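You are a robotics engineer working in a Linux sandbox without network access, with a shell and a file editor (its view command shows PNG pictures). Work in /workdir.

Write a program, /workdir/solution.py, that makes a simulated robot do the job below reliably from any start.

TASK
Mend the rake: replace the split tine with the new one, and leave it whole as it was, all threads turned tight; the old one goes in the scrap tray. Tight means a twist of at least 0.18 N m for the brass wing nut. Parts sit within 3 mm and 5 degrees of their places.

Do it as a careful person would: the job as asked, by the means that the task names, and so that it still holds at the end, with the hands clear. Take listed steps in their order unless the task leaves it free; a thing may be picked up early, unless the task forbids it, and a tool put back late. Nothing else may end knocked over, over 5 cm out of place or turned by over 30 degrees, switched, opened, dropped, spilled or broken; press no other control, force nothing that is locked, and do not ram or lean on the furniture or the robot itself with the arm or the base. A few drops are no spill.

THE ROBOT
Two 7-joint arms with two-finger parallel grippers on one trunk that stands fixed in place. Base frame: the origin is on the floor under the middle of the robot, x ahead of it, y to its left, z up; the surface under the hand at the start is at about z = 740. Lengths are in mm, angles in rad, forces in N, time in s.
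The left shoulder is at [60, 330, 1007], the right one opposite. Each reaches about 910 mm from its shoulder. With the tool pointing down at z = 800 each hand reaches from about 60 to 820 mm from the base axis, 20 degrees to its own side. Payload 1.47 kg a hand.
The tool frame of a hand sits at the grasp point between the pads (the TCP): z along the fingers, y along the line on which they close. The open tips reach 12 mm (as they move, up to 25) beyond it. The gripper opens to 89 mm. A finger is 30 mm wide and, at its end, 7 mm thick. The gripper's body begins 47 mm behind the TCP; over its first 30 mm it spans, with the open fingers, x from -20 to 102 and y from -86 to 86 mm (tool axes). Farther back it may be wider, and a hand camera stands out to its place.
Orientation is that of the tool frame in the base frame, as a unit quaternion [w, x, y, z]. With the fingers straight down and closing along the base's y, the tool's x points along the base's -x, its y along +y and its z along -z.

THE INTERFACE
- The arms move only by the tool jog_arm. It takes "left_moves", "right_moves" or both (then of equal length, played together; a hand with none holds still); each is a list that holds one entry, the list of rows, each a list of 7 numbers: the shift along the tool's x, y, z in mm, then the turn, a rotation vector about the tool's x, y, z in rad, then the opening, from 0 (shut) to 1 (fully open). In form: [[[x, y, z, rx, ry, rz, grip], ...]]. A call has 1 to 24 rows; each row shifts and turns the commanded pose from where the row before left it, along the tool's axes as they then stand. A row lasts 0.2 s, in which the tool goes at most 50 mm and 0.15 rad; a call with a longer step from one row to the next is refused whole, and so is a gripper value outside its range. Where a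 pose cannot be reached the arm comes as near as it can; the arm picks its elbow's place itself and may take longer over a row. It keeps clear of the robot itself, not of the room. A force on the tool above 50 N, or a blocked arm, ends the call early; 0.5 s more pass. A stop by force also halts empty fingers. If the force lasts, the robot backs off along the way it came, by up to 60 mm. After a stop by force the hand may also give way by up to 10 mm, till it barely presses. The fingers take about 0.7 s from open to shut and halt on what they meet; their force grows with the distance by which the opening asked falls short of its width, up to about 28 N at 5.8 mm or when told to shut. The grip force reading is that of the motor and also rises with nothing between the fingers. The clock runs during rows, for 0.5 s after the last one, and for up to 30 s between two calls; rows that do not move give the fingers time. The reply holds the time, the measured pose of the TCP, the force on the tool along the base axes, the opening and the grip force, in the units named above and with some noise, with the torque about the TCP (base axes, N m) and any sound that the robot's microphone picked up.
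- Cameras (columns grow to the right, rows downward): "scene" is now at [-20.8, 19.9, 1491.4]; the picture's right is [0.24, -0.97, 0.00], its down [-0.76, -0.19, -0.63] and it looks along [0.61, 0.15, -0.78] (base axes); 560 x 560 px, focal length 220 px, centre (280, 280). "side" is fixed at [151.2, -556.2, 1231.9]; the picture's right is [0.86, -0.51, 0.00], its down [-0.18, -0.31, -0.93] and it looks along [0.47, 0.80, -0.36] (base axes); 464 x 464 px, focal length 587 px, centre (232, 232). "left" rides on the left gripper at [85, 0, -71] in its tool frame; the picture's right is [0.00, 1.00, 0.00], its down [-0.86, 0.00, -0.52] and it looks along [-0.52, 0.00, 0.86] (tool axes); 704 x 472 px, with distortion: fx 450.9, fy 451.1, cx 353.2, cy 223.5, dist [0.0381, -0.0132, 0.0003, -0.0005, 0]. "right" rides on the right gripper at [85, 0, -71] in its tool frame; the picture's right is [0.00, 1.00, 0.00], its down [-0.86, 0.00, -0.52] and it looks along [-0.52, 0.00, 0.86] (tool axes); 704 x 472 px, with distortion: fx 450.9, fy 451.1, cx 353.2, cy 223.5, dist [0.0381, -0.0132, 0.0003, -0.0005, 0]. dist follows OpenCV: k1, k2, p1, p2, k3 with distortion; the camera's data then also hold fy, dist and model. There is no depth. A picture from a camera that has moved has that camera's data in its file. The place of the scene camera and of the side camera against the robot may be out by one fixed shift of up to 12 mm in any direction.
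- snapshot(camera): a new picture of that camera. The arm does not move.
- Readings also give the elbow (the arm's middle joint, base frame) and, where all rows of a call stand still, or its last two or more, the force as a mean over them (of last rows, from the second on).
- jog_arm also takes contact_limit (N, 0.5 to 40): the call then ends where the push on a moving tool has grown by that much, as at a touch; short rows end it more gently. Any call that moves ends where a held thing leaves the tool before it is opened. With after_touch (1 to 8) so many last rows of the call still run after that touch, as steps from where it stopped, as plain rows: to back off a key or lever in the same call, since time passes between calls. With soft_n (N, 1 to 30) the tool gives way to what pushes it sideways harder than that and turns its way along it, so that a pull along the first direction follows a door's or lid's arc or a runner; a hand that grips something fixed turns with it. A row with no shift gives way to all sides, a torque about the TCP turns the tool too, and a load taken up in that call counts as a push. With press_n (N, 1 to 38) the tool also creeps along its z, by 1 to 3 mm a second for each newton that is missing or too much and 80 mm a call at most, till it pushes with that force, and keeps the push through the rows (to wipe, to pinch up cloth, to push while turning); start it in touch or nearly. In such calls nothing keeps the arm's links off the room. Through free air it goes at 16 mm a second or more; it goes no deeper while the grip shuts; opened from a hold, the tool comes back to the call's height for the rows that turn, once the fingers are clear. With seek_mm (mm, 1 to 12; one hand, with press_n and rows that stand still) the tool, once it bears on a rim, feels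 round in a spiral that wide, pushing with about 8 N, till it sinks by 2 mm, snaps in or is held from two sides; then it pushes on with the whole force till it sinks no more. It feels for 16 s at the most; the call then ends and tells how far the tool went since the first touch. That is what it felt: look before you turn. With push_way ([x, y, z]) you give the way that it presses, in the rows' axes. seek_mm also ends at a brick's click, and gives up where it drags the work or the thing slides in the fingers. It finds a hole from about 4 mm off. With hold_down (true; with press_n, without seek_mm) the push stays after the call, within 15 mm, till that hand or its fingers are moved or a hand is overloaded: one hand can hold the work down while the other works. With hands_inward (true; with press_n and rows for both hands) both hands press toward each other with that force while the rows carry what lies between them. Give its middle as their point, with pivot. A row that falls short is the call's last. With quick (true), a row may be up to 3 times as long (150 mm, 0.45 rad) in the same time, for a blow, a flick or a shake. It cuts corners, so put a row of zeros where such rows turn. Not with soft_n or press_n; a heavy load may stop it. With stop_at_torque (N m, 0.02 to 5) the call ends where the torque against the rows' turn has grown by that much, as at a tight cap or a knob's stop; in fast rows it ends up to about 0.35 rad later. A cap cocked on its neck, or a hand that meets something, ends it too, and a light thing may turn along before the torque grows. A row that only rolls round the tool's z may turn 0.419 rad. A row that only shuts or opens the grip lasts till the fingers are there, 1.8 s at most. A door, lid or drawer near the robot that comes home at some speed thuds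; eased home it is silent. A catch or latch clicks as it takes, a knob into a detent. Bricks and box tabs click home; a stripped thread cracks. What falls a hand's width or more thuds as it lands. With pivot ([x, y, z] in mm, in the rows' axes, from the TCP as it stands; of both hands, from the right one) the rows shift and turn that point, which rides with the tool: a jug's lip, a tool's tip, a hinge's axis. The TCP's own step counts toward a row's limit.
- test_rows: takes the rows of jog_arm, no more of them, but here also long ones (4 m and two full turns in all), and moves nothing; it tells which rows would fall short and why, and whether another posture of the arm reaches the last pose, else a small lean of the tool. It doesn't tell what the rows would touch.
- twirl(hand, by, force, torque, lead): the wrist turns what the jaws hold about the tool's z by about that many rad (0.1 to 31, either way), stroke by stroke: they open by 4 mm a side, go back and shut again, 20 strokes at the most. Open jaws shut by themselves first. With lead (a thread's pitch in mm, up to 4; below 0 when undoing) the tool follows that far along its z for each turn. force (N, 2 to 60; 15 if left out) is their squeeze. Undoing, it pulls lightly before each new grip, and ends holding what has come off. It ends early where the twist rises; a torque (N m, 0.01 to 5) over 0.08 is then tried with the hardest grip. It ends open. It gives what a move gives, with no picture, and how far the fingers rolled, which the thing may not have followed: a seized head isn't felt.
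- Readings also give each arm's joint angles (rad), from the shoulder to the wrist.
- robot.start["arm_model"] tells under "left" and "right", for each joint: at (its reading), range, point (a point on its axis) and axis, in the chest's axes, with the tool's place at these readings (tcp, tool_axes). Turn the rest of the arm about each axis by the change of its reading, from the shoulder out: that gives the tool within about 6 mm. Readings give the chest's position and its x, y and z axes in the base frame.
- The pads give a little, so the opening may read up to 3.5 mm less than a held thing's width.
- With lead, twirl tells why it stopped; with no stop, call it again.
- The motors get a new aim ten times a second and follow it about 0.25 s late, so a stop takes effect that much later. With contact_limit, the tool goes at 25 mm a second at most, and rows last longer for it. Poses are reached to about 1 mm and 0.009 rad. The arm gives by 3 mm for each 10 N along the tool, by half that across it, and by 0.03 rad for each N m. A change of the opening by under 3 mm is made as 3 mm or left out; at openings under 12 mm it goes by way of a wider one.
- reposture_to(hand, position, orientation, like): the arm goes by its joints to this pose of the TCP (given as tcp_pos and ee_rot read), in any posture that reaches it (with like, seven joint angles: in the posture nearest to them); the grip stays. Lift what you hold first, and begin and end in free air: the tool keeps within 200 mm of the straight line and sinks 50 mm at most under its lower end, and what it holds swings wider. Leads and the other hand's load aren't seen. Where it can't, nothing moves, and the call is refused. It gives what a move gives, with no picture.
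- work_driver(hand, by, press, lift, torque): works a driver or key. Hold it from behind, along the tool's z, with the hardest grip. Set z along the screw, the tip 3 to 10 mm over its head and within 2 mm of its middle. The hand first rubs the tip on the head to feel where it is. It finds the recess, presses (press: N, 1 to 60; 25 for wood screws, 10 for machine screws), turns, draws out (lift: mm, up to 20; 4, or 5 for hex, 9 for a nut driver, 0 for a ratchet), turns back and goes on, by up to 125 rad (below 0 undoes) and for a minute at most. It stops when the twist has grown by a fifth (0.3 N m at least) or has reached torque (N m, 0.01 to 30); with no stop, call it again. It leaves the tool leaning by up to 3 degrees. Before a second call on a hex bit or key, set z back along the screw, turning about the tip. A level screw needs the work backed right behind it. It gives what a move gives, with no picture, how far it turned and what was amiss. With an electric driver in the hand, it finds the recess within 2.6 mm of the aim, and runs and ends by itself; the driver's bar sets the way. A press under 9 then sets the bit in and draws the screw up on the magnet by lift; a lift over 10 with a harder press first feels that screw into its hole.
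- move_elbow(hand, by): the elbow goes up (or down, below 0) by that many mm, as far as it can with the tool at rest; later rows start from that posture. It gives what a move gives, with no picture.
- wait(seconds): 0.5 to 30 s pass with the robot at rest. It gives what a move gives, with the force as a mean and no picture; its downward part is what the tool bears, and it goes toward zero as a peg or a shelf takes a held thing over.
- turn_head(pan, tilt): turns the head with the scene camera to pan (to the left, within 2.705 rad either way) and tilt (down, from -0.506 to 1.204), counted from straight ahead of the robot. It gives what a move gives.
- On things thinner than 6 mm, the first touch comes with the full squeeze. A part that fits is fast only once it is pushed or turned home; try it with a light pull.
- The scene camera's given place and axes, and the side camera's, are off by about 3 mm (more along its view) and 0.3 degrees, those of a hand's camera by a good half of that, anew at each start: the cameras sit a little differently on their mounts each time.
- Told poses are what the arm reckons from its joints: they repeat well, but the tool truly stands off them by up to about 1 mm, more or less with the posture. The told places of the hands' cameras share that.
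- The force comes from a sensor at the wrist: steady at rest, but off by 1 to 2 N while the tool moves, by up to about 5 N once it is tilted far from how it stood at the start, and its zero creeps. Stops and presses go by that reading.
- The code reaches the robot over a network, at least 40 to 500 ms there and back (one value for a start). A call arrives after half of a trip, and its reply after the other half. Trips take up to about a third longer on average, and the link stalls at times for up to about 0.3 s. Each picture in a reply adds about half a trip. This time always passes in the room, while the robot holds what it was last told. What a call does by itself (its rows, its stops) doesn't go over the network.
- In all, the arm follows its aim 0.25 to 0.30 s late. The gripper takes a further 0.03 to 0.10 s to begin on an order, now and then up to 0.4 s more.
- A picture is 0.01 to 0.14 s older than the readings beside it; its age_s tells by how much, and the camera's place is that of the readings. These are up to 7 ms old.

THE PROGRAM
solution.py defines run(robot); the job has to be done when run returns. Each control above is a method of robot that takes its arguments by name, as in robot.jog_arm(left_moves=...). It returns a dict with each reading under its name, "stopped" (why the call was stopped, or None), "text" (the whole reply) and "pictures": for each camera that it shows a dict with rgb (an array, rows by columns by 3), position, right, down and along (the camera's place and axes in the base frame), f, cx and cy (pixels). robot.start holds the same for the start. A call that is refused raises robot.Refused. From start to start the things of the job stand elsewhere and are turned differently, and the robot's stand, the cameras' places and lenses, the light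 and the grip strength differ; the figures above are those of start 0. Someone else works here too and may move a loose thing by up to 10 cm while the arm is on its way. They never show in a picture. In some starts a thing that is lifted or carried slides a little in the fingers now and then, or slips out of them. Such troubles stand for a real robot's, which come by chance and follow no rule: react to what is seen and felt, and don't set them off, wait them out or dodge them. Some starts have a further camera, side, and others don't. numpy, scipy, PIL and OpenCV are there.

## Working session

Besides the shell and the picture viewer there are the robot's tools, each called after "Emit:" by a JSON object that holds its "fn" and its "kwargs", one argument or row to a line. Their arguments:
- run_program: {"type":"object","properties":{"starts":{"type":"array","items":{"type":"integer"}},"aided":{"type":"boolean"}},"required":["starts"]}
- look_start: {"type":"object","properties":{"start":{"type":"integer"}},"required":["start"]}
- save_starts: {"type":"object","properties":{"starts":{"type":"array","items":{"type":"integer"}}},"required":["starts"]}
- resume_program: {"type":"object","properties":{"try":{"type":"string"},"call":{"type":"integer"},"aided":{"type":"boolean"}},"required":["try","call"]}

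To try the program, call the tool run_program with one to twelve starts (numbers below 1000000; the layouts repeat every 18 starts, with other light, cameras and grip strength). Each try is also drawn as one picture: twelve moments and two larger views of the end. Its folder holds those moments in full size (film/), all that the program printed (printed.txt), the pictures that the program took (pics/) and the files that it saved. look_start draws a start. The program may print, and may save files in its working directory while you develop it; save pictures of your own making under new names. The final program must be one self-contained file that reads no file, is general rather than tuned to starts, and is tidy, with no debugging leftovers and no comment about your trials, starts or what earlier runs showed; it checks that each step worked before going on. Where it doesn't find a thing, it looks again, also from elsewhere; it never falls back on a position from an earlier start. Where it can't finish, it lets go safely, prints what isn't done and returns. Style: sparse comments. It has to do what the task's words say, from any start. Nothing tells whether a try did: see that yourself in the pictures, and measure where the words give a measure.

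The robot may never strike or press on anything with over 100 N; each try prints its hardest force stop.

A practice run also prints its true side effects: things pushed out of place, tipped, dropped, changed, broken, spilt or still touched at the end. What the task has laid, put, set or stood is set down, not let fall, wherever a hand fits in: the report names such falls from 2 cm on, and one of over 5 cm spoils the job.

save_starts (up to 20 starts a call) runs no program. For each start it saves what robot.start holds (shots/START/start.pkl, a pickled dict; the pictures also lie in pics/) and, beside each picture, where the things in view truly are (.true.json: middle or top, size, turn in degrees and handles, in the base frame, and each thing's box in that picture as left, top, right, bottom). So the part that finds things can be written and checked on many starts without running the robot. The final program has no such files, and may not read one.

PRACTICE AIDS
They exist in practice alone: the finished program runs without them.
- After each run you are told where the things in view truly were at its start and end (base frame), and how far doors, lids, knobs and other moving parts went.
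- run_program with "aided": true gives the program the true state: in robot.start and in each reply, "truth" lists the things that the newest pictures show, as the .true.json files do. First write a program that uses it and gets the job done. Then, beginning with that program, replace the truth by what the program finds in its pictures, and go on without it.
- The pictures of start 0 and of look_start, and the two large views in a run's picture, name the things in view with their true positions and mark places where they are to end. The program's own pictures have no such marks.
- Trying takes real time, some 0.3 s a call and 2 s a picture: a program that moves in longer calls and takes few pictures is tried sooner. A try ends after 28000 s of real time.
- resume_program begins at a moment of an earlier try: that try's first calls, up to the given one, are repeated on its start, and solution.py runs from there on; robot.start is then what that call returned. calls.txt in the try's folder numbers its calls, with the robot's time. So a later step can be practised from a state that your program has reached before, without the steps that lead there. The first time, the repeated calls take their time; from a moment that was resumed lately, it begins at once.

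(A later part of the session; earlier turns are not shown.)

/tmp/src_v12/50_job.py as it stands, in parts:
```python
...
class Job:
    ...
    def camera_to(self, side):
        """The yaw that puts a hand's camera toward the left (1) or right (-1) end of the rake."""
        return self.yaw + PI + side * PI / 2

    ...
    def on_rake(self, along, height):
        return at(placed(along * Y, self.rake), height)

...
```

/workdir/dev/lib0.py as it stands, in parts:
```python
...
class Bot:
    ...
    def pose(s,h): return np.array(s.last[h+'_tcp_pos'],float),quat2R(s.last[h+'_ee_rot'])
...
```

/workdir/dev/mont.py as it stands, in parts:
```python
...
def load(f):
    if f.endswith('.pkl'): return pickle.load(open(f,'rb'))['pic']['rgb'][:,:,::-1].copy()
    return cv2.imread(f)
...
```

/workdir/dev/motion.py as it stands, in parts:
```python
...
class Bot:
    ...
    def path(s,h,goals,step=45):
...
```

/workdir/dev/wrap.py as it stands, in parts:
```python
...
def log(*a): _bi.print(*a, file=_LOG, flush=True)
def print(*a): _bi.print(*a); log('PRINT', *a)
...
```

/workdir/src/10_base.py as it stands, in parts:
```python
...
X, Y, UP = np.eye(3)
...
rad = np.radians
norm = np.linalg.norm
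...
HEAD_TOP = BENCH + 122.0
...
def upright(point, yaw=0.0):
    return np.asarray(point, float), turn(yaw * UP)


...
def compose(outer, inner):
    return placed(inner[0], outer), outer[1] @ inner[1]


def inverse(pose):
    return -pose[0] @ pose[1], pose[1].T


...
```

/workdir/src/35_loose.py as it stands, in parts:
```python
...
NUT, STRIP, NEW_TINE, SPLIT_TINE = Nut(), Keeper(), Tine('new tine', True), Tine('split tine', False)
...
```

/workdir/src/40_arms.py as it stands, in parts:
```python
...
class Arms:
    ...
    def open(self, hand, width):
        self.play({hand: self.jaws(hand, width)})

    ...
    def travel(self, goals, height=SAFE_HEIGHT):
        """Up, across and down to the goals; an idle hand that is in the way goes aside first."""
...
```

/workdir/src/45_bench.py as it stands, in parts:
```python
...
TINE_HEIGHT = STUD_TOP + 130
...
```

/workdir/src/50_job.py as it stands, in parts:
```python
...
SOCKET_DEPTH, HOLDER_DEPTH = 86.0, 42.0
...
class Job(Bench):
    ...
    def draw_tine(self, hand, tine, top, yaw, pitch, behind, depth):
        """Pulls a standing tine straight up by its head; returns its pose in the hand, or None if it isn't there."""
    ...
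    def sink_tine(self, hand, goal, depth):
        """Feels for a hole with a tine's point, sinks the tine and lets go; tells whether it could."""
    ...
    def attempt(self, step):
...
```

```bash
cd /workdir && sed -n 1330,1831p solution.py
```

```text
            rows[hand], angle = [], end - arms.yaw(hand)
            if way * angle < 0.1:
                rows[hand] += self.regrip(hand, way)
                angle += way * PI
            self.thread[hand] += angle / (2 * PI)
            rows[hand] += arms.jaws(hand, 0) + [arms.row(hand, -angle / (2 * PI) * UP)] + arms.roll(hand, angle)
            rows[hand] += arms.still(hand)
        through = arms.play(rows, **options)
        if through and not all(13.5 < arms.width(hand) < 24 for hand in hands):
            raise Again('a nut is not between the fingers')
        return through

    def undo(self, hands):
        threads = [self.thread[hand] for hand in hands]
        if max(threads) > NUT_FREE + 3 or not self.stroke(hands, 1, stop_at_torque=0.5 if min(threads) > 1 else 2.0):
            raise Again('a nut does not come off')

    def remove_nuts(self):
        arms = self.arms
        self.check_nuts(0)
        hands = sorted(self.on_stud)
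        if not hands:
            return
        self.doubtful.update(hands)
        self.straddle_nuts(self.measure_nuts(hands, -1), 1)
        turning = [hand for hand in hands if self.thread[hand] < NUT_FREE - 0.5]
        while turning:
            self.undo(turning)
            turning = [hand for hand in turning if self.thread[hand] < NUT_FREE + 0.45]
        arms.play({hand: arms.jaws(hand, NUT_OPENING) for hand in hands})
        for hand in hands:
            while not self.lift_off(hand):
                self.free_nut(hand)
            self.set_down(hand, (self.spots[hand] + NUT_GRIP * UP, attitude(self.camera_to(1))), NUT_OPENING)
            self.places[hand] = upright(self.spots[hand], self.camera_to(1))
            self.on_stud.remove(hand)
            self.doubtful.remove(hand)

    def lift_off(self, hand):
        """Tells whether the nut came off; one that still holds bears the light rake."""
        arms = self.arms
        limit, lowest = arms.weigh(hand) + 1.2, arms.pose(hand)
        arms.grip(hand, 13.5, 24)
        for rise in (4, 8):
            arms.rise(hand, rise, 3)
            if arms.weigh(hand) > limit:
                arms.feel(hand, lowest, limit=8)
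                arms.open(hand, NUT_OPENING)
                return False
        return True

    def free_nut(self, hand):
        """A nut that sticks at the end of the thread comes free once it is turned in and out again."""
        for _ in range(2):
            self.stroke([hand], -1, stop_at_torque=0.4)
        for _ in range(3):
            self.undo([hand])
        self.arms.open(hand, NUT_OPENING)

    def check_nuts(self, slack):
        """After a mishap, sees to it that each nut is on its stud or stands on its spot."""
        def over_stud(pose):
            return pose[1][2, 2] > 0.95 and norm((pose[0] - self.studs[hand])[:2]) < 5

        for hand in sorted(self.doubtful & set(HANDS)):
            self.on_stud.discard(hand)
            self.places.pop(hand, None)
            self.arms.jaws(hand, NUT_OPENING)
            view = self.look_down(hand, self.studs[hand], self.camera_to(SIDE[hand]), SAFE_HEIGHT, 25)
            seen = self.nut_on_stud(hand, view)
            if seen and over_stud(upright(*seen)) or over_stud(pose := self.locate(NUT, hand, self.spots[hand])):
                self.on_stud.add(hand)
            else:
                self.places[hand] = self.bring_back(NUT, hand, self.spots[hand], self.camera_to(1), slack, pose)
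            self.doubtful.remove(hand)

    def fetch_nut(self, hand):
        """Picks the nut up from its spot by the hub; returns its pose in the hand."""
        arms, (base, rotation) = self.arms, self.places.pop(hand)
        yaw = near(bearing(rotation[:, 0]), middle_yaw(hand, base) + SIDE[hand] * 0.5, PI)
        arms.jaws(hand, 34)
        arms.travel({hand: (at(base, BENCH + NUT_GRIP + 40) + 25 * heading(yaw), attitude(yaw))})
        seen = see_nut(arms.look(hand), at(base, BENCH), 10)
        if seen is None:
            raise Again('the nut is no longer where it was')
        base, yaw = seen[0], near(seen[1], yaw, PI)
        arms.reach_for(hand, (base + NUT_GRIP * UP, attitude(yaw)))
        arms.grip(hand, 13.5, 19)
        return compose(inverse(arms.pose(hand)), upright(base, yaw))

    def seat_nut(self, hand):
        """Fetches a nut and sets it on the hand's stud."""
        arms, yaw = self.arms, self.camera_to(1)
        self.doubtful.add(hand)
        grasp = self.fetch_nut(hand)

        def tool_at(point):
            rotation = pitched(yaw, righting_pitch(grasp))
            return point - rotation @ grasp[0], rotation

        for _ in range(4):
            arms.travel({hand: tool_at(self.studs[hand] + 10 * UP + 25 * heading(yaw))})
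            view = arms.look(hand)
            seen, found = fit_held(view, nut_outline, arms.pose(hand), grasp, rad([0, -12, 12, -24, 24]))
            if found > 0.4:
                rotation = seen[1] if norm(rotvec(seen[1] @ grasp[1].T)) > rad(4) else grasp[1]
                grasp = placed(HUB_HEIGHT * UP, seen) - HUB_HEIGHT * rotation[:, 2], rotation
            stud = see_stud(view, self.studs[hand], STUD_TOP - KEEPER_TOP)
            goal = tool_at(self.studs[hand] if stud is None else (stud + self.studs[hand]) / 2)
            arms.go(hand, raised(goal, 10), raised(goal, 4), step=15)
            if arms.feel(hand, raised(goal, -12)) and self.sink_nut(hand, grasp):
                break
            arms.rise(hand, 16, 6)
        else:
            raise Again(f'the {hand} nut will not go onto its stud')
        arms.open(hand, NUT_OPENING)
        arms.rise(hand, 28, 14)
        self.doubtful.remove(hand)
        self.on_stud.add(hand)

    def sink_nut(self, hand, grasp):
        """Feels a nut that rests on the stud's tip down to the thread."""
        arms = self.arms
        if placed(grasp[0], arms.pose(hand))[2] < KEEPER_TOP + NUT_FREE + 1.2:
            return True
        arms.play({hand: arms.still(hand, 2)}, press_n=5, seek_mm=4, push_way=(-arms.pose(hand)[1][2]).tolist())
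        return 'sank' in arms.state['text'] or placed(grasp[0], arms.pose(hand))[2] < KEEPER_TOP + NUT_FREE + 2

    def tighten(self, hand):
        """Turns a nut on in short steps and reads the twist after each."""
        arms, twist = self.arms, 0.0
        while twist < TIGHT:
            rows = []
            if arms.yaw(hand) < self.camera_to(-1) + 0.1 - 0.5 * (twist > 0.15):
                rows = self.regrip(hand, -1)
            if arms.opening[hand]:
                rows += arms.jaws(hand, 0)
            angle = rad(np.clip(85 * (TIGHT + 0.06 - twist), 5, 30))
            self.thread[hand] -= angle / (2 * PI)
            arms.play({hand: rows + arms.roll(hand, -angle, 0.18)})
            twist = arms.twist(hand)
            if self.thread[hand] < -3.5 or not 13.5 < arms.width(hand) < 28:
                raise Again(f'the {hand} nut does not draw tight')
        print(f'The {hand} nut is tight at {twist:.2f} N m.')
        arms.open(hand, NUT_OPENING)
        above = at(self.studs[hand], SAFE_HEIGHT)
        arms.go(hand, (above, arms.pose(hand)[1]), (above, attitude(self.camera_to(SIDE[hand]))))

    def screw_nuts(self):
        self.check_nuts(130)
        for hand in sorted(set(HANDS) - self.on_stud):
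            self.seat_nut(hand)
        hands = sorted(set(HANDS) - self.tight)
        if hands:
            self.doubtful.update(hands)
            self.straddle_nuts(self.measure_nuts(hands, 1), -1)
            while turning := [hand for hand in hands if self.thread[hand] > 0.95]:
                if not self.stroke(turning, -1, stop_at_torque=0.4):
                    break
        for hand in hands:
            self.tighten(hand)
            self.tight.add(hand)
            self.doubtful.remove(hand)
        self.measure_nuts(HANDS, 1)
        if max(self.thread.values()) > 3.5:
            raise Again('a nut is tight but does not sit on the keeper')

    # ---- the keeper

    def keeper_hand(self):
        return HANDS[int(self.rake[0][1] < 0)]

    def take_keeper(self, hand, middle, yaw):
        """Grips the level keeper off its middle, so that the camera sees one hole; returns its pose in the hand."""
        def grip_at(middle, yaw):
            return compose(upright(middle, near(yaw, self.camera_to(-SIDE[hand]), PI)), (KEEPER_GRIP, attitude(PI)))

        arms = self.arms
        self.doubtful.add('keeper')
        arms.jaws(hand, 36)
        arms.travel({hand: raised(grip_at(middle, yaw), 45)})
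        seen = see_keeper(arms.look(hand), middle, yaw, 12)
        if seen is None:
            raise Again('the keeper is no longer where it was')
        arms.reach_for(hand, grip_at(*seen))
        arms.grip(hand, 19.5, 24)
        return local(seen[0], arms.pose(hand)) * [1, 0, 1], np.diag([1.0, -1.0, -1.0])

    def keeper_seated(self):
        """Whether the keeper lies down on the heads with each hole over its stud."""
        arms, middle = self.arms, self.on_rake(0, KEEPER_TOP)
        yaws = {hand: self.camera_to(SIDE[hand]) for hand in HANDS}
        for hand in HANDS:
            arms.jaws(hand, 36)
        arms.travel({hand: (at(self.studs[hand], SAFE_HEIGHT) + 20 * heading(yaw), attitude(yaw))
                     for hand, yaw in yaws.items()})
        ends = [see_keeper(arms.look(hand), middle, self.yaw + PI / 2) for hand in HANDS]
        return all(seen and norm(seen[0] - middle) < 6 for seen in ends)

    def park_keeper(self, slack):
        self.places.pop('keeper', None)
        pose = self.bring_back(STRIP, self.keeper_hand(), self.spots['keeper'], self.camera_to(1), slack)
        self.places['keeper'] = upright(at(placed(STRIP.middle, pose), BENCH + KEEPER[2]), bearing(pose[1][:, 0]))

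    def remove_keeper(self):
        hand = self.keeper_hand()
        if 'keeper' in self.doubtful and not self.keeper_seated():
            self.park_keeper(0)
        else:
            grasp = self.take_keeper(hand, self.on_rake(0, KEEPER_TOP), self.yaw + PI / 2)
            self.arms.rise(hand, 30, 4)
            self.arms.go(hand, aloft(hand, self.arms.pose(hand), SAFE_HEIGHT + 45), step=20)
            target = upright(self.spots['keeper'] + KEEPER[2] * UP, self.camera_to(-SIDE[hand]))
            self.set_down(hand, compose(target, inverse(grasp)), 36)
            seen = see_keeper(self.arms.look(hand), target[0], self.yaw + PI / 2, 12)
            if seen is None:
                raise Again('the keeper does not lie where it was put')
            self.places['keeper'] = upright(*seen)
        self.doubtful.remove('keeper')

    def held_keeper(self, hand, views, gripped):
        """The keeper's pose in the hand and the place of its far hole, each end judged by the nearer camera."""
        tool, end = self.arms.pose(hand), STUD_SPAN * X
        far, far_found = fit_held(views[other(hand)], lambda eye: keeper_outline(eye, 50), tool,
                                  compose(gripped, upright(LEVEL, PI)), rad(np.arange(-9, 22, 3)), 8, PADS)
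        hole = placed(end, far) if far_found > 0.45 else placed(-end, gripped)
        grasp = sagged(gripped, PADS, hole)
        seen, found = fit_held(views[hand], lambda eye: keeper_outline(eye, 0), tool, grasp, reach=8, hinge=PADS)
        if found > 0.45:
            grasp = sagged(seen, placed(end, seen), hole)
        elif far_found <= 0.45:
            raise Again('the keeper has shifted too far in the hand')
        return grasp, placed(hole, tool)

    def align_keeper(self, hand, gripped):
        """Levels the keeper beside the studs, then brings both holes over them; returns its pose in the hand."""
        arms, watcher = self.arms, other(hand)
        yaw, height = self.camera_to(SIDE[hand]) + PI, STUD_TOP + KEEPER[2] + 12
        aside = upright(self.on_rake(0, height) - 25 * self.rake[1][:, 0], yaw)
        arms.travel({hand: compose(aside, inverse(gripped))}, height + 50)
        arms.jaws(watcher, FULL_OPENING)
        arms.travel({watcher: (at(self.studs[watcher], height + 40), attitude(self.camera_to(SIDE[watcher]))),
                     hand: arms.pose(hand)}, height + 50)
        for step in range(5):
            views = {side: arms.look(side) for side in HANDS}
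            if step == 0:
                studs = {side: see_stud(views[side], self.studs[side], STUD_TOP - BEAM_TOP, 4) for side in HANDS}
                self.set_studs({side: stud for side, stud in studs.items() if stud is not None})
                self.set_studs({side: self.on_rake(STUD_SPAN * SIDE[side], STUD_TOP) for side in HANDS})
            grasp, far_hole = self.held_keeper(hand, views, gripped)
            gripped = sagged(gripped, PADS, placed(-STUD_SPAN * X, grasp))
            holes = [placed(way * STUD_SPAN * X, compose(arms.pose(hand), grasp)) for way in (1, -1)]
            far_miss, level = self.studs[watcher] - far_hole, abs(holes[0][2] - holes[1][2]) < 5
            miss = max(norm((self.studs[hand] - holes[0])[:2]), abs(far_miss @ self.rake[1][:, 0]))
            if level and miss < 0.6:
                break
            yaw, over = bearing(self.studs[hand] - holes[1] - far_miss), self.studs[hand] if level else holes[0]
            goal = compose(upright(at(over, height - 5) - STUD_SPAN * heading(yaw), yaw), inverse(grasp))
            arms.go(hand, goal, step=10)
        if miss > 4:
            raise Again('the keeper cannot be brought over the studs')
        return grasp

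    def lower_keeper(self, hand, grasp):
        """Feels the keeper down over the studs; returns by how much it is still too high."""
        arms = self.arms
        for limit in (4, 9):
            arms.feel(hand, raised(arms.pose(hand), KEEPER_TOP - 3 - placed(grasp[0], arms.pose(hand))[2]), limit=limit)
            high = placed(grasp[0], arms.pose(hand))[2] - KEEPER_TOP
            if not 3 < high < 20:
                break
        return high

    def refit_keeper(self):
        arms, hand = self.arms, self.keeper_hand()
        if 'keeper' in self.doubtful:
            if self.keeper_seated():
                return
            self.park_keeper(130)
        middle, rotation = self.places.pop('keeper')
        grasp = self.take_keeper(hand, middle, bearing(rotation[:, 0]))
        for _ in range(4):
            grasp = self.align_keeper(hand, grasp)
            high = self.lower_keeper(hand, grasp)
            if high < 6:
                break
            arms.rise(hand, 36 - high, 6)
        else:
            raise Again('the keeper will not go onto the studs')
        arms.open(hand, 36)
        arms.rise(hand, 40, 15)
        if not self.keeper_seated():
            raise Again('the keeper does not sit on the rake')

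    # ---- the tines

    def head_places(self):
        return [self.on_rake(TINE_PITCH * (index - TINES // 2), HEAD_TOP) for index in range(TINES)]

    def find_split_tine(self):
        """The one grey head in the row of pale ones."""
        hand = 'left'
        self.arms.jaws(hand, FULL_OPENING)
        for side in (-1, 1):
            rotation = pitched(self.camera_to(side), rad(-30))
            point = self.on_rake(0, HEAD_TOP + 245) - rotation @ CAMERA
            self.arms.travel({hand: within_reach(hand, (point, rotation))})
            view = self.arms.look(hand)
            pale = [view.share(view.yellow, ring(4, 0)[:, 0] + top) > 0.5 for top in self.head_places()]
            if pale.count(False) == 1:
                self.socket = TINE_PITCH * (pale.index(False) - TINES // 2)
                return
        raise Again('the split tine cannot be told from the sound ones')

    def draw_tine(self, hand, tine, top, yaw, pitch, behind, depth):
        """Pulls a standing tine straight up by its head; returns its pose in the hand, or None if it isn't there."""
        arms = self.arms
        arms.jaws(hand, 32)
        arms.travel({hand: raised(tine_grip(top, yaw, pitch, behind), 50)})
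        seen = see_head(arms.look(hand), top, 11 if tine is NEW_TINE else 5, tine.pale)
        if seen is None and tine.name in self.doubtful:
            return None
        top = top if seen is None else seen
        self.doubtful.add(tine.name)
        arms.reach_for(hand, tine_grip(top, yaw, pitch, behind), 20)
        arms.grip(hand, 14, 17.5)
        grasp = compose(inverse(arms.pose(hand)), upright(top, yaw))
        arms.rise(hand, 12, 4)
        arms.rise(hand, depth + 8, 12)
        return grasp[0] * [1, 0, 1], grasp[1]

    def sink_tine(self, hand, goal, depth):
        """Feels for a hole with a tine's point, sinks the tine and lets go; tells whether it could."""
        def push(limit, *goals):
            arms.feel(hand, *goals, raised(goal, -3), limit=limit, step=5)
            return arms.pose(hand)[0][2] - goal[0][2]

        arms, yaw = self.arms, yaw_and_lean(goal[1])[0]
        for shift in [LEVEL] + [4.5 * heading(yaw + angle) for angle in rad([0, 180, 60, 240, 120, 300])]:
            over = goal[0] + shift, goal[1]
            arms.go(hand, raised(over, depth + 12), step=10)
            high = push(4, raised(over, depth - 14))
            if 3 < high < depth - 8:
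                high = push(8)
            if high < 18:
                arms.open(hand, 32)
                arms.rise(hand, 30, 10)
                return True
            arms.rise(hand, depth + 14 - high, 12)
        return False

    def held_tine(self, hand, view, grasp):
        """The tine's pose in the hand, where it has moved since it was gripped."""
        seen, found = fit_held(view, tine_outline, self.arms.pose(hand), grasp, rad(np.arange(-32, 33, 4)), 3)
        tips = [placed(-TINE_LENGTH * UP, pose) for pose in (grasp, seen)]
        if found < 0.45 or norm(tips[0] - tips[1]) < 3:
            return grasp
        return seen[0] * [1, 0, 1], turn(rotvec(seen[1] @ grasp[1].T) * Y) @ grasp[1]

    def tray_ways(self, grasp):
        """Ways to stand the tine's tip in the tray and lower its head, while it swings between the pads."""
        middle, tray_yaw = self.tray
        hinge, length = placed(-5 * UP, grasp), TINE_LENGTH - 5
        swing = -righting_pitch(grasp)
        first = np.clip(rad(50) - swing, rad(-20), rad(22))
        for yaw in (tray_yaw, tray_yaw + PI):
            tip = at(middle, TRAY_FLOOR + 2) + 55 * heading(yaw)
            for roll in (0, 8, -8, 16, -16, 24, -24, 32, -32):
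                for start, last in ((first, 0), (first, -15), (first - rad(15), -15)):
                    poses = []
                    for pitch, slope in np.linspace((start, swing + start), (rad(last), rad(84)), 4):
                        rotation = pitched(yaw, pitch, rad(roll))
                        poses.append((tip - length * pitched(yaw, slope, rad(roll))[:, 2] - rotation @ hinge, rotation))
                    yield abs(roll) + abs(last) / 2 + 40 * (first - start), poses

    def lay_in_tray(self, hand, grasp):
        arms = self.arms
        for _ in range(5):
            way = best_way(hand, self.tray_ways(grasp), 26, self.obstacles('tray'))
            if way is None:
                raise Again('the hand has no room to lower the split tine into the tray')
            before, view = self.tray, self.look_down(hand, self.tray[0], yaw_and_lean(way[0][1])[0], BENCH + 220, -15)
            grasp = self.held_tine(hand, view, grasp)
            if not self.see_tray(view):
                self.find_tray()
            elif norm(self.tray[0] - before[0]) < 15:
                break
        way = best_way(hand, self.tray_ways(grasp), 26, self.obstacles('tray')) or way
        arms.go(hand, within_reach(hand, raised(way[0], 100)), raised(way[0], 35), raised(way[0], 12))
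        arms.feel(hand, *way, limit=7, step=4)
        arms.open(hand, 26)
        arms.rise(hand, 40, 15)

    def tine_in_tray(self, hand, yaw):
        self.arms.jaws(hand, 60)
        view = self.look_down(hand, self.tray[0], yaw, BENCH + 200, -15)
        if not self.see_tray(view):
            self.find_tray()
            view = self.look_down(hand, self.tray[0], yaw, BENCH + 200, -15)
        inside = view.covered([(self.places['tray'], np.array([-62, -47, -17]), np.array([62, 47, -17]))])
        shaded = inside & (view.light < 0.6 * np.median(view.light[inside]))
        return any(blob.length > 50 and blob.width > 9 for blob in view.blobs(shaded, TRAY_FLOOR + 6, 100))

    def scrap_split_tine(self):
        hand, top = 'left', self.on_rake(self.socket, HEAD_TOP)
        grasp = self.draw_tine(hand, SPLIT_TINE, top, self.camera_to(-1), rad(30), 6, SOCKET_DEPTH)
        if grasp:
            self.lay_in_tray(hand, grasp)
        if not self.tine_in_tray(hand, self.arms.yaw(hand)) or (grasp is None and self.setbacks < 4):
            self.bring_back(SPLIT_TINE, hand, at(self.tray[0], TRAY_FLOOR), self.tray[1])

    def new_tine_seated(self, hand):
        top = self.on_rake(self.socket, HEAD_TOP)
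        self.arms.jaws(hand, 32)
        self.arms.travel({hand: raised(tine_grip(top, self.camera_to(1), rad(20), 9), 60)})
        return see_head(self.arms.look(hand), top, 2.5) is not None

    def stand_new_tine(self, hand):
        """Picks the fallen tine up by its head and stands it in its holder again, with the hand level."""
        pose = self.bring_back(NEW_TINE, hand, self.middle_spot(), self.camera_to(1))
        taker, grasp = self.pick_up(NEW_TINE, pose, hand)
        if taker != hand:
            raise Again('the new tine cannot be picked up')
        pitch, head = righting_pitch(grasp), grasp[0] * [1, 0, 1]
        rotations = [pitched(self.camera_to(1) - rad(swing), pitch) for swing in (10, 25, 40)]
        options = [(index, [(self.holder - rotation @ head, rotation)]) for index, rotation in enumerate(rotations)]
        way = best_way(hand, options, 32, self.obstacles('holder'))
        if -1.7 < pitch < 0 and abs(head[0]) < 12 and way:
            self.arms.travel({hand: raised(way[0], 80)}, TINE_HEIGHT)
            if self.sink_tine(hand, way[0], HOLDER_DEPTH):
                return
        raise Again('the new tine will not go back into its holder')

    def fit_new_tine(self):
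        arms, hand, yaw = self.arms, 'right', self.camera_to(1)
        self.places.pop('spare', None)
        if NEW_TINE.name in self.doubtful and self.new_tine_seated(hand):
            return
        grasp = self.draw_tine(hand, NEW_TINE, self.holder, yaw, rad(20), 9, HOLDER_DEPTH)
        if grasp is None:
            self.stand_new_tine(hand)
            raise Again('the new tine had fallen')
        for _ in range(3):
            top, beside = (self.on_rake(self.socket + shift, HEAD_TOP) for shift in (0, TINE_PITCH))
            arms.travel({hand: compose(upright(top + 122 * UP, yaw), inverse(grasp))}, TINE_HEIGHT)
            view = arms.look(hand)
            grasp = self.held_tine(hand, view, grasp)
            seen = see_head(view, beside, 2.5)
            if seen is not None:
                top = top + 0.7 * (seen - beside)
            if self.sink_tine(hand, compose(upright(top, yaw), inverse(grasp)), SOCKET_DEPTH):
                break
        else:
            raise Again('the new tine will not go into its hole')
        if not self.new_tine_seated(hand):
            raise Again('the new tine does not sit in its hole')

    # ---- all of it

    def clear_hands(self):
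        """Sets down whatever is held and brings the open hands up."""
        arms = self.arms
        for hand in HANDS:
            try:
                if arms.held[hand]:
                    above = at(self.middle_spot(), TINE_HEIGHT), attitude(self.camera_to(1))
                    arms.travel({hand: above}, TINE_HEIGHT)
                    arms.feel(hand, raised(above, BENCH + 20 - TINE_HEIGHT), step=5)
                if arms.opening[hand] == 0:
                    arms.open(hand, np.clip(arms.width(hand) + 16, 30, FULL_OPENING))
                arms.go(hand, aloft(hand, arms.pose(hand), SAFE_HEIGHT), step=20)
            except (Again, arms.robot.Refused) as reason:
                print(f'While clearing the {hand} hand: {reason}.')

    def withdraw(self):
        self.arms.travel({hand: rest_pose(hand) for hand in HANDS})

    def attempt(self, step):
        for self.setbacks in range(10):
            try:
                step()
                return True
            except (Again, self.arms.robot.Refused, ValueError, cv2.error) as reason:
                print(f'Setback: {reason}.')
                self.clear_hands()
        return False

    def work(self):
        steps = [('find the rake', self.find_rake), ('check the cameras', self.calibrate),
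                 ('find the tray', self.find_tray), ('find the new tine', self.find_spare),
                 ('find room for the parts', self.choose_spots), ('take the nuts off', self.remove_nuts),
                 ('take the keeper off', self.remove_keeper), ('find the split tine', self.find_split_tine),
                 ('put the split tine in the tray', self.scrap_split_tine), ('fit the new tine', self.fit_new_tine),
                 ('put the keeper back', self.refit_keeper), ('screw the nuts tight', self.screw_nuts)]
        while steps and self.attempt(steps[0][1]):
            steps.pop(0)
        print(f'Not done: {"; ".join(name for name, _ in steps)}.' if steps else 'The rake is mended.')
        self.attempt(self.withdraw)


def run(robot):
    Job(robot).work()
```

View /workdir/runs/032_start515/film.png

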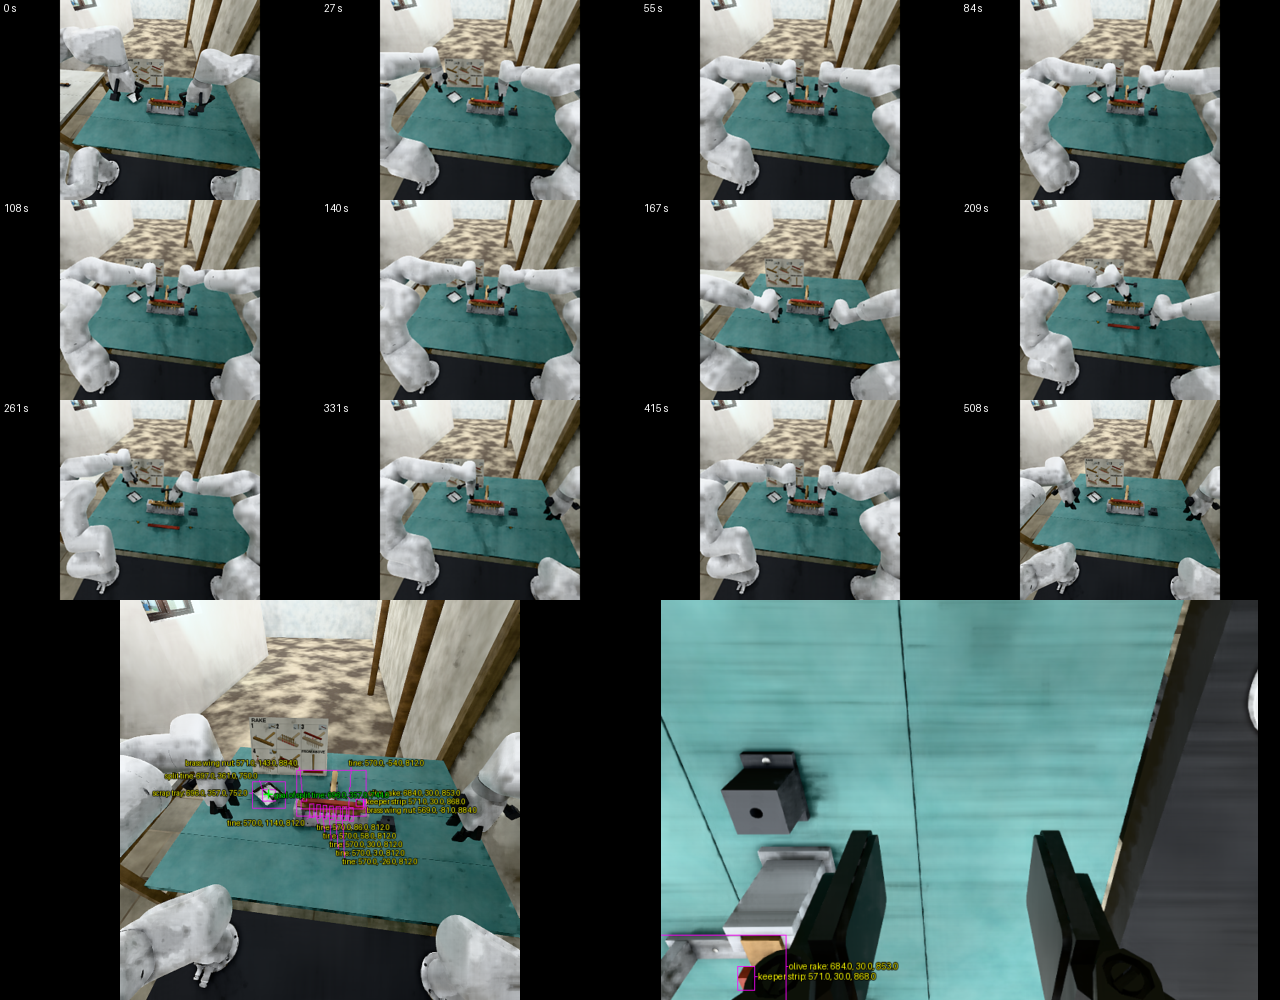

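```bash
cd /workdir && head -3 runs/032_start515/calls.txt | cut -c1-300; awk '{print}' runs/032_start515/calls.txt | cut -c1-220 | sed -n 95,150p
```

```text
1 2.5 s reposture_to
2 8.2 s reposture_to
3 9.9 s jog_arm
95 215.1 s jog_arm
96 217.8 s jog_arm
97 221.8 s jog_arm
98 222.0 s snapshot
99 225.4 s jog_arm
100 230.5 s jog_arm
101 231.6 s jog_arm
102 233.2 s jog_arm
103 235.7 s jog_arm
104 235.8 s snapshot
105 238.5 s jog_arm
106 239.9 s reposture_to
107 241.8 s jog_arm
108 241.9 s snapshot
109 243.3 s jog_arm
110 245.1 s jog_arm
111 246.4 s jog_arm
112 248.2 s jog_arm
113 250.3 s jog_arm
114 253.6 s jog_arm
115 253.7 s snapshot
116 255.8 s jog_arm
117 261.4 s jog_arm
118 262.5 s jog_arm
119 264.4 s jog_arm
120 265.6 s jog_arm
121 265.8 s snapshot
122 267.7 s jog_arm
123 271.5 s reposture_to
124 273.1 s jog_arm
125 275.0 s jog_arm
126 280.7 s reposture_to
127 283.0 s jog_arm
128 283.1 s snapshot
129 284.5 s jog_arm
130 286.4 s jog_arm
131 287.6 s jog_arm
132 291.1 s jog_arm
133 293.2 s reposture_to
134 294.9 s jog_arm
135 295.0 s snapshot
136 295.2 s snapshot
137 297.6 s jog_arm
138 297.7 s snapshot
139 297.9 s snapshot
140 302.9 s jog_arm
141 304.0 s jog_arm
142 305.6 s jog_arm
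143 307.7 s jog_arm
144 307.8 s snapshot
145 308.1 s snapshot
146 310.1 s jog_arm
147 312.1 s reposture_to
148 313.7 s jog_arm
149 315.6 s jog_arm
150 317.3 s reposture_to
```

```bash
cd /workdir && cut -c1-220 runs/032_start519/calls.txt | sed -n 95,145p; ls start0/pics; ls shots | head -30; ls runs | wc -l
```

```text
95 209.7 s jog_arm
96 212.3 s jog_arm
97 217.3 s jog_arm
98 217.4 s snapshot
99 220.9 s jog_arm
100 225.9 s jog_arm
101 226.9 s jog_arm
102 228.5 s jog_arm
103 230.9 s jog_arm
104 230.9 s snapshot
105 233.6 s jog_arm
106 234.9 s reposture_to
107 236.7 s jog_arm
108 236.7 s snapshot
109 238.0 s jog_arm
110 239.6 s jog_arm
111 240.8 s jog_arm
112 242.6 s jog_arm
113 244.6 s jog_arm
114 247.6 s jog_arm
115 247.7 s snapshot
116 249.7 s jog_arm
117 254.9 s jog_arm
118 256.1 s jog_arm
119 257.6 s jog_arm
120 259.4 s jog_arm
121 260.6 s jog_arm
122 260.6 s snapshot
123 262.5 s jog_arm
124 266.2 s reposture_to
125 267.8 s jog_arm
126 269.6 s jog_arm
127 271.6 s reposture_to
128 273.9 s jog_arm
129 273.9 s snapshot
130 275.2 s jog_arm
131 277.2 s jog_arm
132 278.4 s jog_arm
133 281.8 s jog_arm
134 284.6 s reposture_to
135 287.0 s jog_arm
136 287.0 s snapshot
137 287.1 s snapshot
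138 289.4 s jog_arm
139 289.4 s snapshot
140 289.6 s snapshot
141 294.3 s jog_arm
142 295.3 s jog_arm
143 296.9 s jog_arm
144 298.9 s jog_arm
145 299.0 s snapshot
000_left.json
000_left.png
000_right.json
000_right.png
000_scene.json
000_scene.png
000_side.json
000_side.png
0
1
10
100
101
102
103
104
105
106
107
108
109
11
110
111
112
113
114
115
116
117
118
119
12
13
14
15
16
17
85
```

```bash
cd /workdir && cat dev/wrap.py; cat build.sh; cat /tmp/x5.py | head -40; python3 -c "
import json
d=json.load(open('shots/0/pics/000_scene.true.json')) if __import__('os').path.exists('shots/0/pics/000_scene.true.json') else None
print(json.dumps(d)[:900])"; ls shots/0 shots/0/pics
```

```text
# ======== development wrapper (not part of the final program)
import pickle as _pickle, sys as _sys, time as _time, traceback as _tb, builtins as _bi
np.set_printoptions(precision=2, suppress=True, linewidth=250)
_LOG = open('log.txt', 'w')
def log(*a): _bi.print(*a, file=_LOG, flush=True)
def print(*a): _bi.print(*a); log('PRINT', *a)
def _where():
    f, names = _sys._getframe(2), []
    while f:
        if f.f_code.co_name not in ('play', 'run_through', 'attempt', '_attempt_logged', 'work', 'run', '_run', 'call', 'look', '<dictcomp>', '<module>', '_wrapped') and f.f_globals is globals(): names.append(f.f_code.co_name)
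        f = f.f_back
    return names[::-1]
class _Spy:
    def __init__(s, r): s.r = r; s.start = r.start; s.Refused = r.Refused; s.n = 0; s.last = dict(r.start)
    def __getattr__(s, name):
        def call(**kw):
            where = _where(); s.n += 1
            rep = _inject(s, kw) if name == 'jog_arm' and _SLIP else getattr(s.r, name)(**kw)
            if name == 'snapshot':
                cam = kw['camera']; st = {k: v for k, v in s.last.items() if k not in ('pictures', 'arm_model')}
                if 'truth' in rep: st['truth'] = rep['truth']
                job = _JOB[0]
                _pickle.dump({'pic': rep['pictures'][cam], 'rep': st, 'err': job.arms.mount_error.get(cam, LEVEL), 'rake': job.rake, 'studs': dict(job.studs), 'places': dict(job.places), 'on_stud': set(job.on_stud)}, open(f"{s.n:03d}_{'-'.join(where[-2:])}_{cam}.pkl", 'wb'))
                log(s.n, 'snap', cam, '.'.join(where[-4:]))
                if 'locate' in where:
                    for t in rep.get('truth', []):
                        if 'tilt' in t and (t['tilt'] > 3 or t['centre'][2] < 790) and 'tray' not in t['name']: log('       T', t['name'], t['centre'], t['yaw'], t['tilt'], t['foot_top_z'])
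                return rep
            s.last.update(rep)
            for h in HANDS:
                if h + '_moves' in kw or kw.get('hand') == h:
                    q = s.last[h + '_ee_rot']; y, l = yaw_and_lean(Rotation.from_quat([*q[1:], q[0]]).as_matrix())
                    log(f"{s.n} {'.'.join(where[-3:])} t={rep.get('time')} {h[0]} p={s.last[h+'_tcp_pos']} y={np.degrees(y)%360:.1f} l={np.degrees(l[:2]).round(1)} F={s.last[h+'_contact_force']} T={s.last[h+'_torque'][2]} w={s.last[h+'_grip_width']} j={np.round(s.last[h+'_joint angles'], 1)[[0, 1, 4]].tolist()}")
            extra = [l for l in rep.get('text', '').split('\n') if l and not l.startswith(('time', 'left_', 'right_', 'chest', 'head', 'left joints', 'right joints', 'stops so far'))]
            if extra: log('    >>', ' | '.join(extra))
            return rep
        return call
_SLIP, _PLAN = {}, {}
def _inject(s, kw):
    for h in list(_SLIP):
        if h + '_moves' not in kw: continue
        rows = kw[h + '_moves'][0]
        if rows[0][6] > 0: del _SLIP[h]; log('    (no slip injected)'); continue
        if _SLIP[h] >= len(rows): _SLIP[h] -= len(rows); continue
        k = _SLIP.pop(h); w = min((s.last[h + '_grip_width'] + 7) / 88.8, 1)
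        s.r.jog_arm(**{h + '_moves': [rows[:k] + [[0] * 6 + [w]]][:24]})
        rep = dict(s.r.jog_arm(**{h + '_moves': [[[0] * 6 + [w]] * 3 + [[0] * 7] * 2]})); s.n += 1
        log('    INJECTED slip', h, rep[h + '_tcp_pos']); rep[h + '_grip_width'] = 0.0
        return rep
    return s.r.jog_arm(**kw)
_grip = Arms.try_grip
def _gripped(arms, hand, least, most):
    if not _grip(arms, hand, least, most): return False
    names = _where(); step = [n for n in names if n in ('remove_nuts', 'remove_keeper', 'scrap_split_tine', 'fit_new_tine', 'refit_keeper', 'screw_nuts')]
    key = (step[0] if step else '', hand, 'pick_up' in names)
    if _PLAN.get(key): _SLIP[hand] = _PLAN[key].pop(0); log('    slip planned', key, _SLIP[hand])
    return True
Arms.try_grip = _gripped
def _fmt(v):
    if isinstance(v, (tuple, list)):
        if len(v) == 2 and isinstance(v[1], np.ndarray) and v[1].shape == (3, 3): return f'<{v[0]} z={v[1][:, 2].round(3).tolist()} x={v[1][:, 0].round(3).tolist()}>'
        return '(' + ', '.join(map(_fmt, v)) + ')'
    if isinstance(v, dict): return '{' + ', '.join(f'{k}: {_fmt(x)}' for k, x in v.items()) + '}'
    return f'{v:.3f}' if isinstance(v, float) else str(v)
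def _trace(owner, name):
    f = owner[name] if isinstance(owner, dict) else getattr(owner, name)
    def _wrapped(*a, **k):
        r = f(*a, **k); log('      ', name, '->', _fmt(r)); return r
    if isinstance(owner, dict): owner[name] = _wrapped
    else: setattr(owner, name, _wrapped)
for _n in ('see_nut', 'see_stud', 'see_head', 'see_keeper', 'spot_tray', 'fit_held', 'triangulate', 'fit_silhouette'): _trace(globals(), _n)
for _n in ('held_keeper', 'held_tine', 'tine_in_tray', 'new_tine_seated', 'take_keeper', 'draw_tine', 'fetch_nut', 'sink_nut', 'locate', 'pick_up', 'drag', 'keeper_seated', 'sink_tine'):
    if hasattr(Job, _n): _trace(Job, _n)
_JOB = [None]
_SKIP = []
_attempt = Job.attempt
def _attempt_logged(job, step):
    if step.__name__ in _SKIP: return True
    state = {k: v for k, v in job.__dict__.items() if k not in ('arms', 'overview')}
    arms = {k: getattr(job.arms, k) for k in ('opening', 'held', 'mount_error')}
    _pickle.dump((state, arms), open(f'state_{job.arms.robot.n:03d}_{step.__name__}.pk', 'wb'))
    log('STEP', step.__name__, 'after call', job.arms.robot.n, 't', job.arms.state['time'], 'studs', _fmt(job.studs), 'err', _fmt(job.arms.mount_error))
    return _attempt(job, step)
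Job.attempt = _attempt_logged
def run(robot):
    spy = _Spy(robot); _JOB[0] = job = Job(spy)
    try: _main(job)
    except Exception:
        log(_tb.format_exc()); _bi.print(_tb.format_exc()[-900:])
    _bi.print('time', spy.last['time'], 'calls', spy.n)
def _main(job): job.work()
#!/bin/bash
# build.sh [dev [extra.py]]
cd /workdir; cat src/*.py > solution.py
if [ "$1" = dev ]; then cat dev/wrap.py $2 >> solution.py; fi
python3 -m py_compile solution.py && python3 -m pyflakes solution.py 2>/dev/null; wc -l solution.py
_TILT = []
_take = Job.take_keeper
def _tilted(job, hand, middle, yaw):
    grasp = _take(job, hand, middle, yaw)
    if _TILT and middle[2] < 800:
        a, arms = rad(_TILT.pop()), job.arms; here = arms.pose(hand); log('INJECT tilt', np.degrees(a))
        there = compose(here, swung(upright(LEVEL), 19 * UP, turn(-a * Y)))
        arms.go(hand, *[compose(here, swung(upright(LEVEL), 19 * UP, turn(-a * k * Y))) for k in (.25, .5, .75, 1)], step=3)
        arms.go(hand, raised(there, 65), raised(here, 65), step=15)
    return grasp
Job.take_keeper = _tilted
def _main(job):
    for s in (job.find_rake, job.calibrate, job.find_tray, job.find_spare, job.choose_spots, job.remove_nuts): job.attempt(s)
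    for a in (13, 20, 28):
        job.attempt(job.remove_keeper); _TILT[:] = [a]; job.attempt(job.refit_keeper); job.doubtful.discard('keeper')
{"time_s": 0.0, "things": [{"name": "tine", "centre": [570.0, 164.0, 812.0], "size": [16.0, 16.0, 100.0], "yaw": -90.0, "tilt": 0, "foot_top_z": [762.0, 862.0]}, {"name": "tine", "centre": [570.0, 136.0, 812.0], "size": [16.0, 16.0, 100.0], "yaw": -90.0, "tilt": 0, "foot_top_z": [762.0, 862.0]}, {"name": "tine", "centre": [570.0, 108.0, 812.0], "size": [16.0, 16.0, 100.0], "yaw": -90.0, "tilt": 0, "foot_top_z": [762.0, 862.0]}, {"name": "tine", "centre": [570.0, 80.0, 812.0], "size": [16.0, 16.0, 100.0], "yaw": -90.0, "tilt": 0, "foot_top_z": [762.0, 862.0]}, {"name": "tine", "centre": [570.0, -170.0, 798.0], "size": [16.0, 16.0, 100.0], "yaw": -90.0, "tilt": 0, "foot_top_z": [748.0, 848.0]}, {"name": "tine", "centre": [570.0, 24.0, 812.0], "size": [16.0, 16.0, 100.0], "yaw": -90.0, "tilt": 0, "foot_top_z": [762.0, 862.0]}, {"name": "tine", "centre": [570.0, -4.0, 812.0], "size": [16.0, 
shots/0:
pics
start.pkl

shots/0/pics:
000_left.json
000_left.png
000_left.true.json
000_right.json
000_right.png
000_right.true.json
000_scene.json
000_scene.png
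000_scene.true.json
000_side.json
000_side.png
000_side.true.json
```

```bash
cd /workdir && cat > /tmp/x6.py <<'EOF'
_WATCH = [False]
_play = Arms.play
def _watched(arms, rows, **o):
    r = _play(arms, rows, **o)
    if _WATCH[0] and 'right' in rows:
        rep = arms.robot.r.snapshot(camera='right'); arms.robot.n += 1
        p = arms.pose('right')[0]
        ts = [t for t in rep.get('truth', []) if t['name'] == 'tine']
        if ts:
            t = min(ts, key=lambda t: norm(np.array(t['centre'])[:2] - p[:2]))
            log('       TINE', t['centre'], 'yaw', t['yaw'], 'tilt', t['tilt'])
    return r
Arms.play = _watched
def _main(job):
    for s in (job.find_rake, job.calibrate, job.find_tray, job.find_spare, job.choose_spots, job.remove_nuts, job.remove_keeper, job.find_split_tine, job.scrap_split_tine): job.attempt(s)
    _WATCH[0] = True
    job.attempt(job.fit_new_tine)
    def again():
        hand, yaw = 'right', job.camera_to(1)
        job.doubtful.discard(NEW_TINE.name)
        grasp = job.draw_tine(hand, NEW_TINE, job.on_rake(job.socket, HEAD_TOP), yaw, rad(20), 9, SOCKET_DEPTH)
        job.arms.travel({hand: compose(upright(job.holder + 80 * UP, yaw), inverse(grasp))}, TINE_HEIGHT)
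        job.sink_tine(hand, compose(upright(job.holder, yaw), inverse(grasp)), HOLDER_DEPTH)
        job.doubtful.discard(NEW_TINE.name)
    for _ in range(2):
        job.attempt(again); job.attempt(job.fit_new_tine)
EOF
./build.sh dev /tmp/x6.py
```

```text
1950 solution.py
```

Emit:
{"fn": "run_program", "kwargs": {
  "starts": [515,516,519],
  "aided": true
}}

```text
start 515: the program ran to its end; ended at 369 s after 234 calls; force stops 0; side effects: none; picture: runs/033_start515/film.png
truly, at the start (base frame, mm): tine middle [570.0, 114.0, 812.0], turned -90.0 degrees; tine middle [570.0, 86.0, 812.0], turned -90.0 degrees; tine middle [570.0, 58.0, 812.0], turned -90.0 degrees; tine middle [570.0, 30.0, 812.0], turned -90.0 degrees; tine middle [570.0, -220.0, 798.0], turned -90.0 degrees; tine middle [570.0, -26.0, 812.0], turned -90.0 degrees; tine middle [570.0, -54.0, 812.0], turned -90.0 degrees; keeper strip middle [570.0, 30.0, 868.0], turned -90.0 degrees; brass wing nut middle [570.0, 142.0, 884.0], turned -90.0 degrees; brass wing nut middle [570.0, -82.0, 884.0], turned -90.0 degrees; split tine middle [570.0, 2.0, 812.0], turned -90.0 degrees; rake scrap top [696.0, 357.0, 744.0], turned -129.0 degrees; olive rake middle [684.0, 30.0, 853.0], turned -90.0 degrees
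truly, at the end (base frame, mm): tine middle [569.0, 114.0, 812.0], turned -90.0 degrees; tine middle [570.0, 86.0, 812.0], turned -90.0 degrees; tine middle [570.0, 58.0, 812.0], turned -90.0 degrees; tine middle [570.0, 30.0, 812.0], turned -90.0 degrees; tine middle [570.0, 2.0, 812.0], turned -90.0 degrees; tine middle [570.0, -26.0, 812.0], turned -90.0 degrees; tine middle [570.0, -54.0, 812.0], turned -90.0 degrees; keeper strip middle [405.0, 30.0, 746.0], turned -90.0 degrees; brass wing nut middle [420.0, 244.0, 750.0], turned 70.0 degrees; brass wing nut middle [421.0, -185.0, 750.0], turned 96.0 degrees; split tine middle [699.0, 361.0, 750.0], turned -54.0 degrees; rake scrap top [696.0, 357.0, 744.0], turned -129.0 degrees; olive rake middle [684.0, 31.0, 853.0], turned -90.0 degrees; scrap tray middle [696.0, 357.0, 752.0], turned -129.0 degrees; leaflet middle [967.0, 295.0, 873.0], turned -86.0 degrees
time 368.8 calls 234

start 516: the program ran to its end; ended at 392 s after 237 calls; force stops 0; side effects: none; picture: runs/033_start516/film.png
truly, at the start (base frame, mm): tine middle [570.0, -36.0, 812.0], turned -90.0 degrees; tine middle [570.0, -64.0, 812.0], turned -90.0 degrees; tine middle [570.0, -92.0, 812.0], turned -90.0 degrees; tine middle [570.0, -120.0, 812.0], turned -90.0 degrees; tine middle [570.0, -370.0, 798.0], turned -90.0 degrees; tine middle [570.0, -176.0, 812.0], turned -90.0 degrees; tine middle [570.0, -204.0, 812.0], turned -90.0 degrees; keeper strip middle [570.0, -120.0, 868.0], turned -90.0 degrees; brass wing nut middle [570.0, -8.0, 884.0], turned -90.0 degrees; brass wing nut middle [570.0, -232.0, 884.0], turned -90.0 degrees; split tine middle [570.0, -148.0, 812.0], turned -90.0 degrees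; rake scrap top [601.0, 206.0, 744.0], turned -66.0 degrees; olive rake middle [684.0, -120.0, 853.0], turned -90.0 degrees; scrap tray middle [601.0, 206.0, 752.0], turned -66.0 degrees
truly, at the end (base frame, mm): tine middle [571.0, -35.0, 812.0], turned -90.0 degrees; tine middle [570.0, -63.0, 812.0], turned -90.0 degrees; tine middle [570.0, -91.0, 812.0], turned -90.0 degrees; tine middle [570.0, -119.0, 812.0], turned -90.0 degrees; tine middle [570.0, -147.0, 812.0], turned -89.0 degrees; tine middle [570.0, -175.0, 812.0], turned -90.0 degrees; tine middle [570.0, -203.0, 812.0], turned -90.0 degrees; keeper strip middle [405.0, -122.0, 746.0], turned -90.0 degrees; brass wing nut middle [421.0, 94.0, 750.0], turned 70.0 degrees; brass wing nut middle [420.0, -336.0, 750.0], turned 91.0 degrees; split tine middle [599.0, 210.0, 750.0], turned 0.0 degrees; rake scrap top [601.0, 206.0, 744.0], turned -66.0 degrees; olive rake middle [684.0, -120.0, 853.0], turned -90.0 degrees; scrap tray middle [601.0, 206.0, 752.0], turned -66.0 degrees; leaflet middle [907.0, 271.0, 873.0], turned -82.0 degrees
time 391.7 calls 237

start 519: the program ran to its end; ended at 354 s after 234 calls; force stops 0; side effects: none; picture: runs/033_start519/film.png
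truly, at the start (base frame, mm): tine middle [570.0, 114.0, 812.0], turned -90.0 degrees; tine middle [570.0, 86.0, 812.0], turned -90.0 degrees; tine middle [570.0, 58.0, 812.0], turned -90.0 degrees; tine middle [570.0, 30.0, 812.0], turned -90.0 degrees; tine middle [570.0, -220.0, 798.0], turned -90.0 degrees; tine middle [570.0, -26.0, 812.0], turned -90.0 degrees; tine middle [570.0, -54.0, 812.0], turned -90.0 degrees; keeper strip middle [570.0, 30.0, 868.0], turned -90.0 degrees; brass wing nut middle [570.0, 142.0, 884.0], turned -90.0 degrees; brass wing nut middle [570.0, -82.0, 884.0], turned -90.0 degrees; split tine middle [570.0, 2.0, 812.0], turned -90.0 degrees; rake scrap top [477.0, 339.0, 744.0], turned -118.0 degrees; olive rake middle [684.0, 30.0, 853.0], turned -90.0 degrees
truly, at the end (base frame, mm): tine middle [569.0, 114.0, 812.0], turned -90.0 degrees; tine middle [569.0, 86.0, 812.0], turned -90.0 degrees; tine middle [569.0, 58.0, 812.0], turned -90.0 degrees; tine middle [569.0, 30.0, 812.0], turned -90.0 degrees; tine middle [570.0, 2.0, 812.0], turned -89.0 degrees; tine middle [570.0, -26.0, 812.0], turned -90.0 degrees; tine middle [570.0, -54.0, 812.0], turned -90.0 degrees; keeper strip middle [406.0, 30.0, 746.0], turned -90.0 degrees; brass wing nut middle [350.0, 244.0, 750.0], turned 70.0 degrees; brass wing nut middle [420.0, -185.0, 750.0], turned 88.0 degrees; split tine middle [476.0, 336.0, 750.0], turned 139.0 degrees; rake scrap top [477.0, 339.0, 744.0], turned -118.0 degrees; olive rake middle [684.0, 30.0, 853.0], turned -90.0 degrees; scrap tray middle [477.0, 339.0, 752.0], turned -118.0 degrees
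time 354.1 calls 234
```

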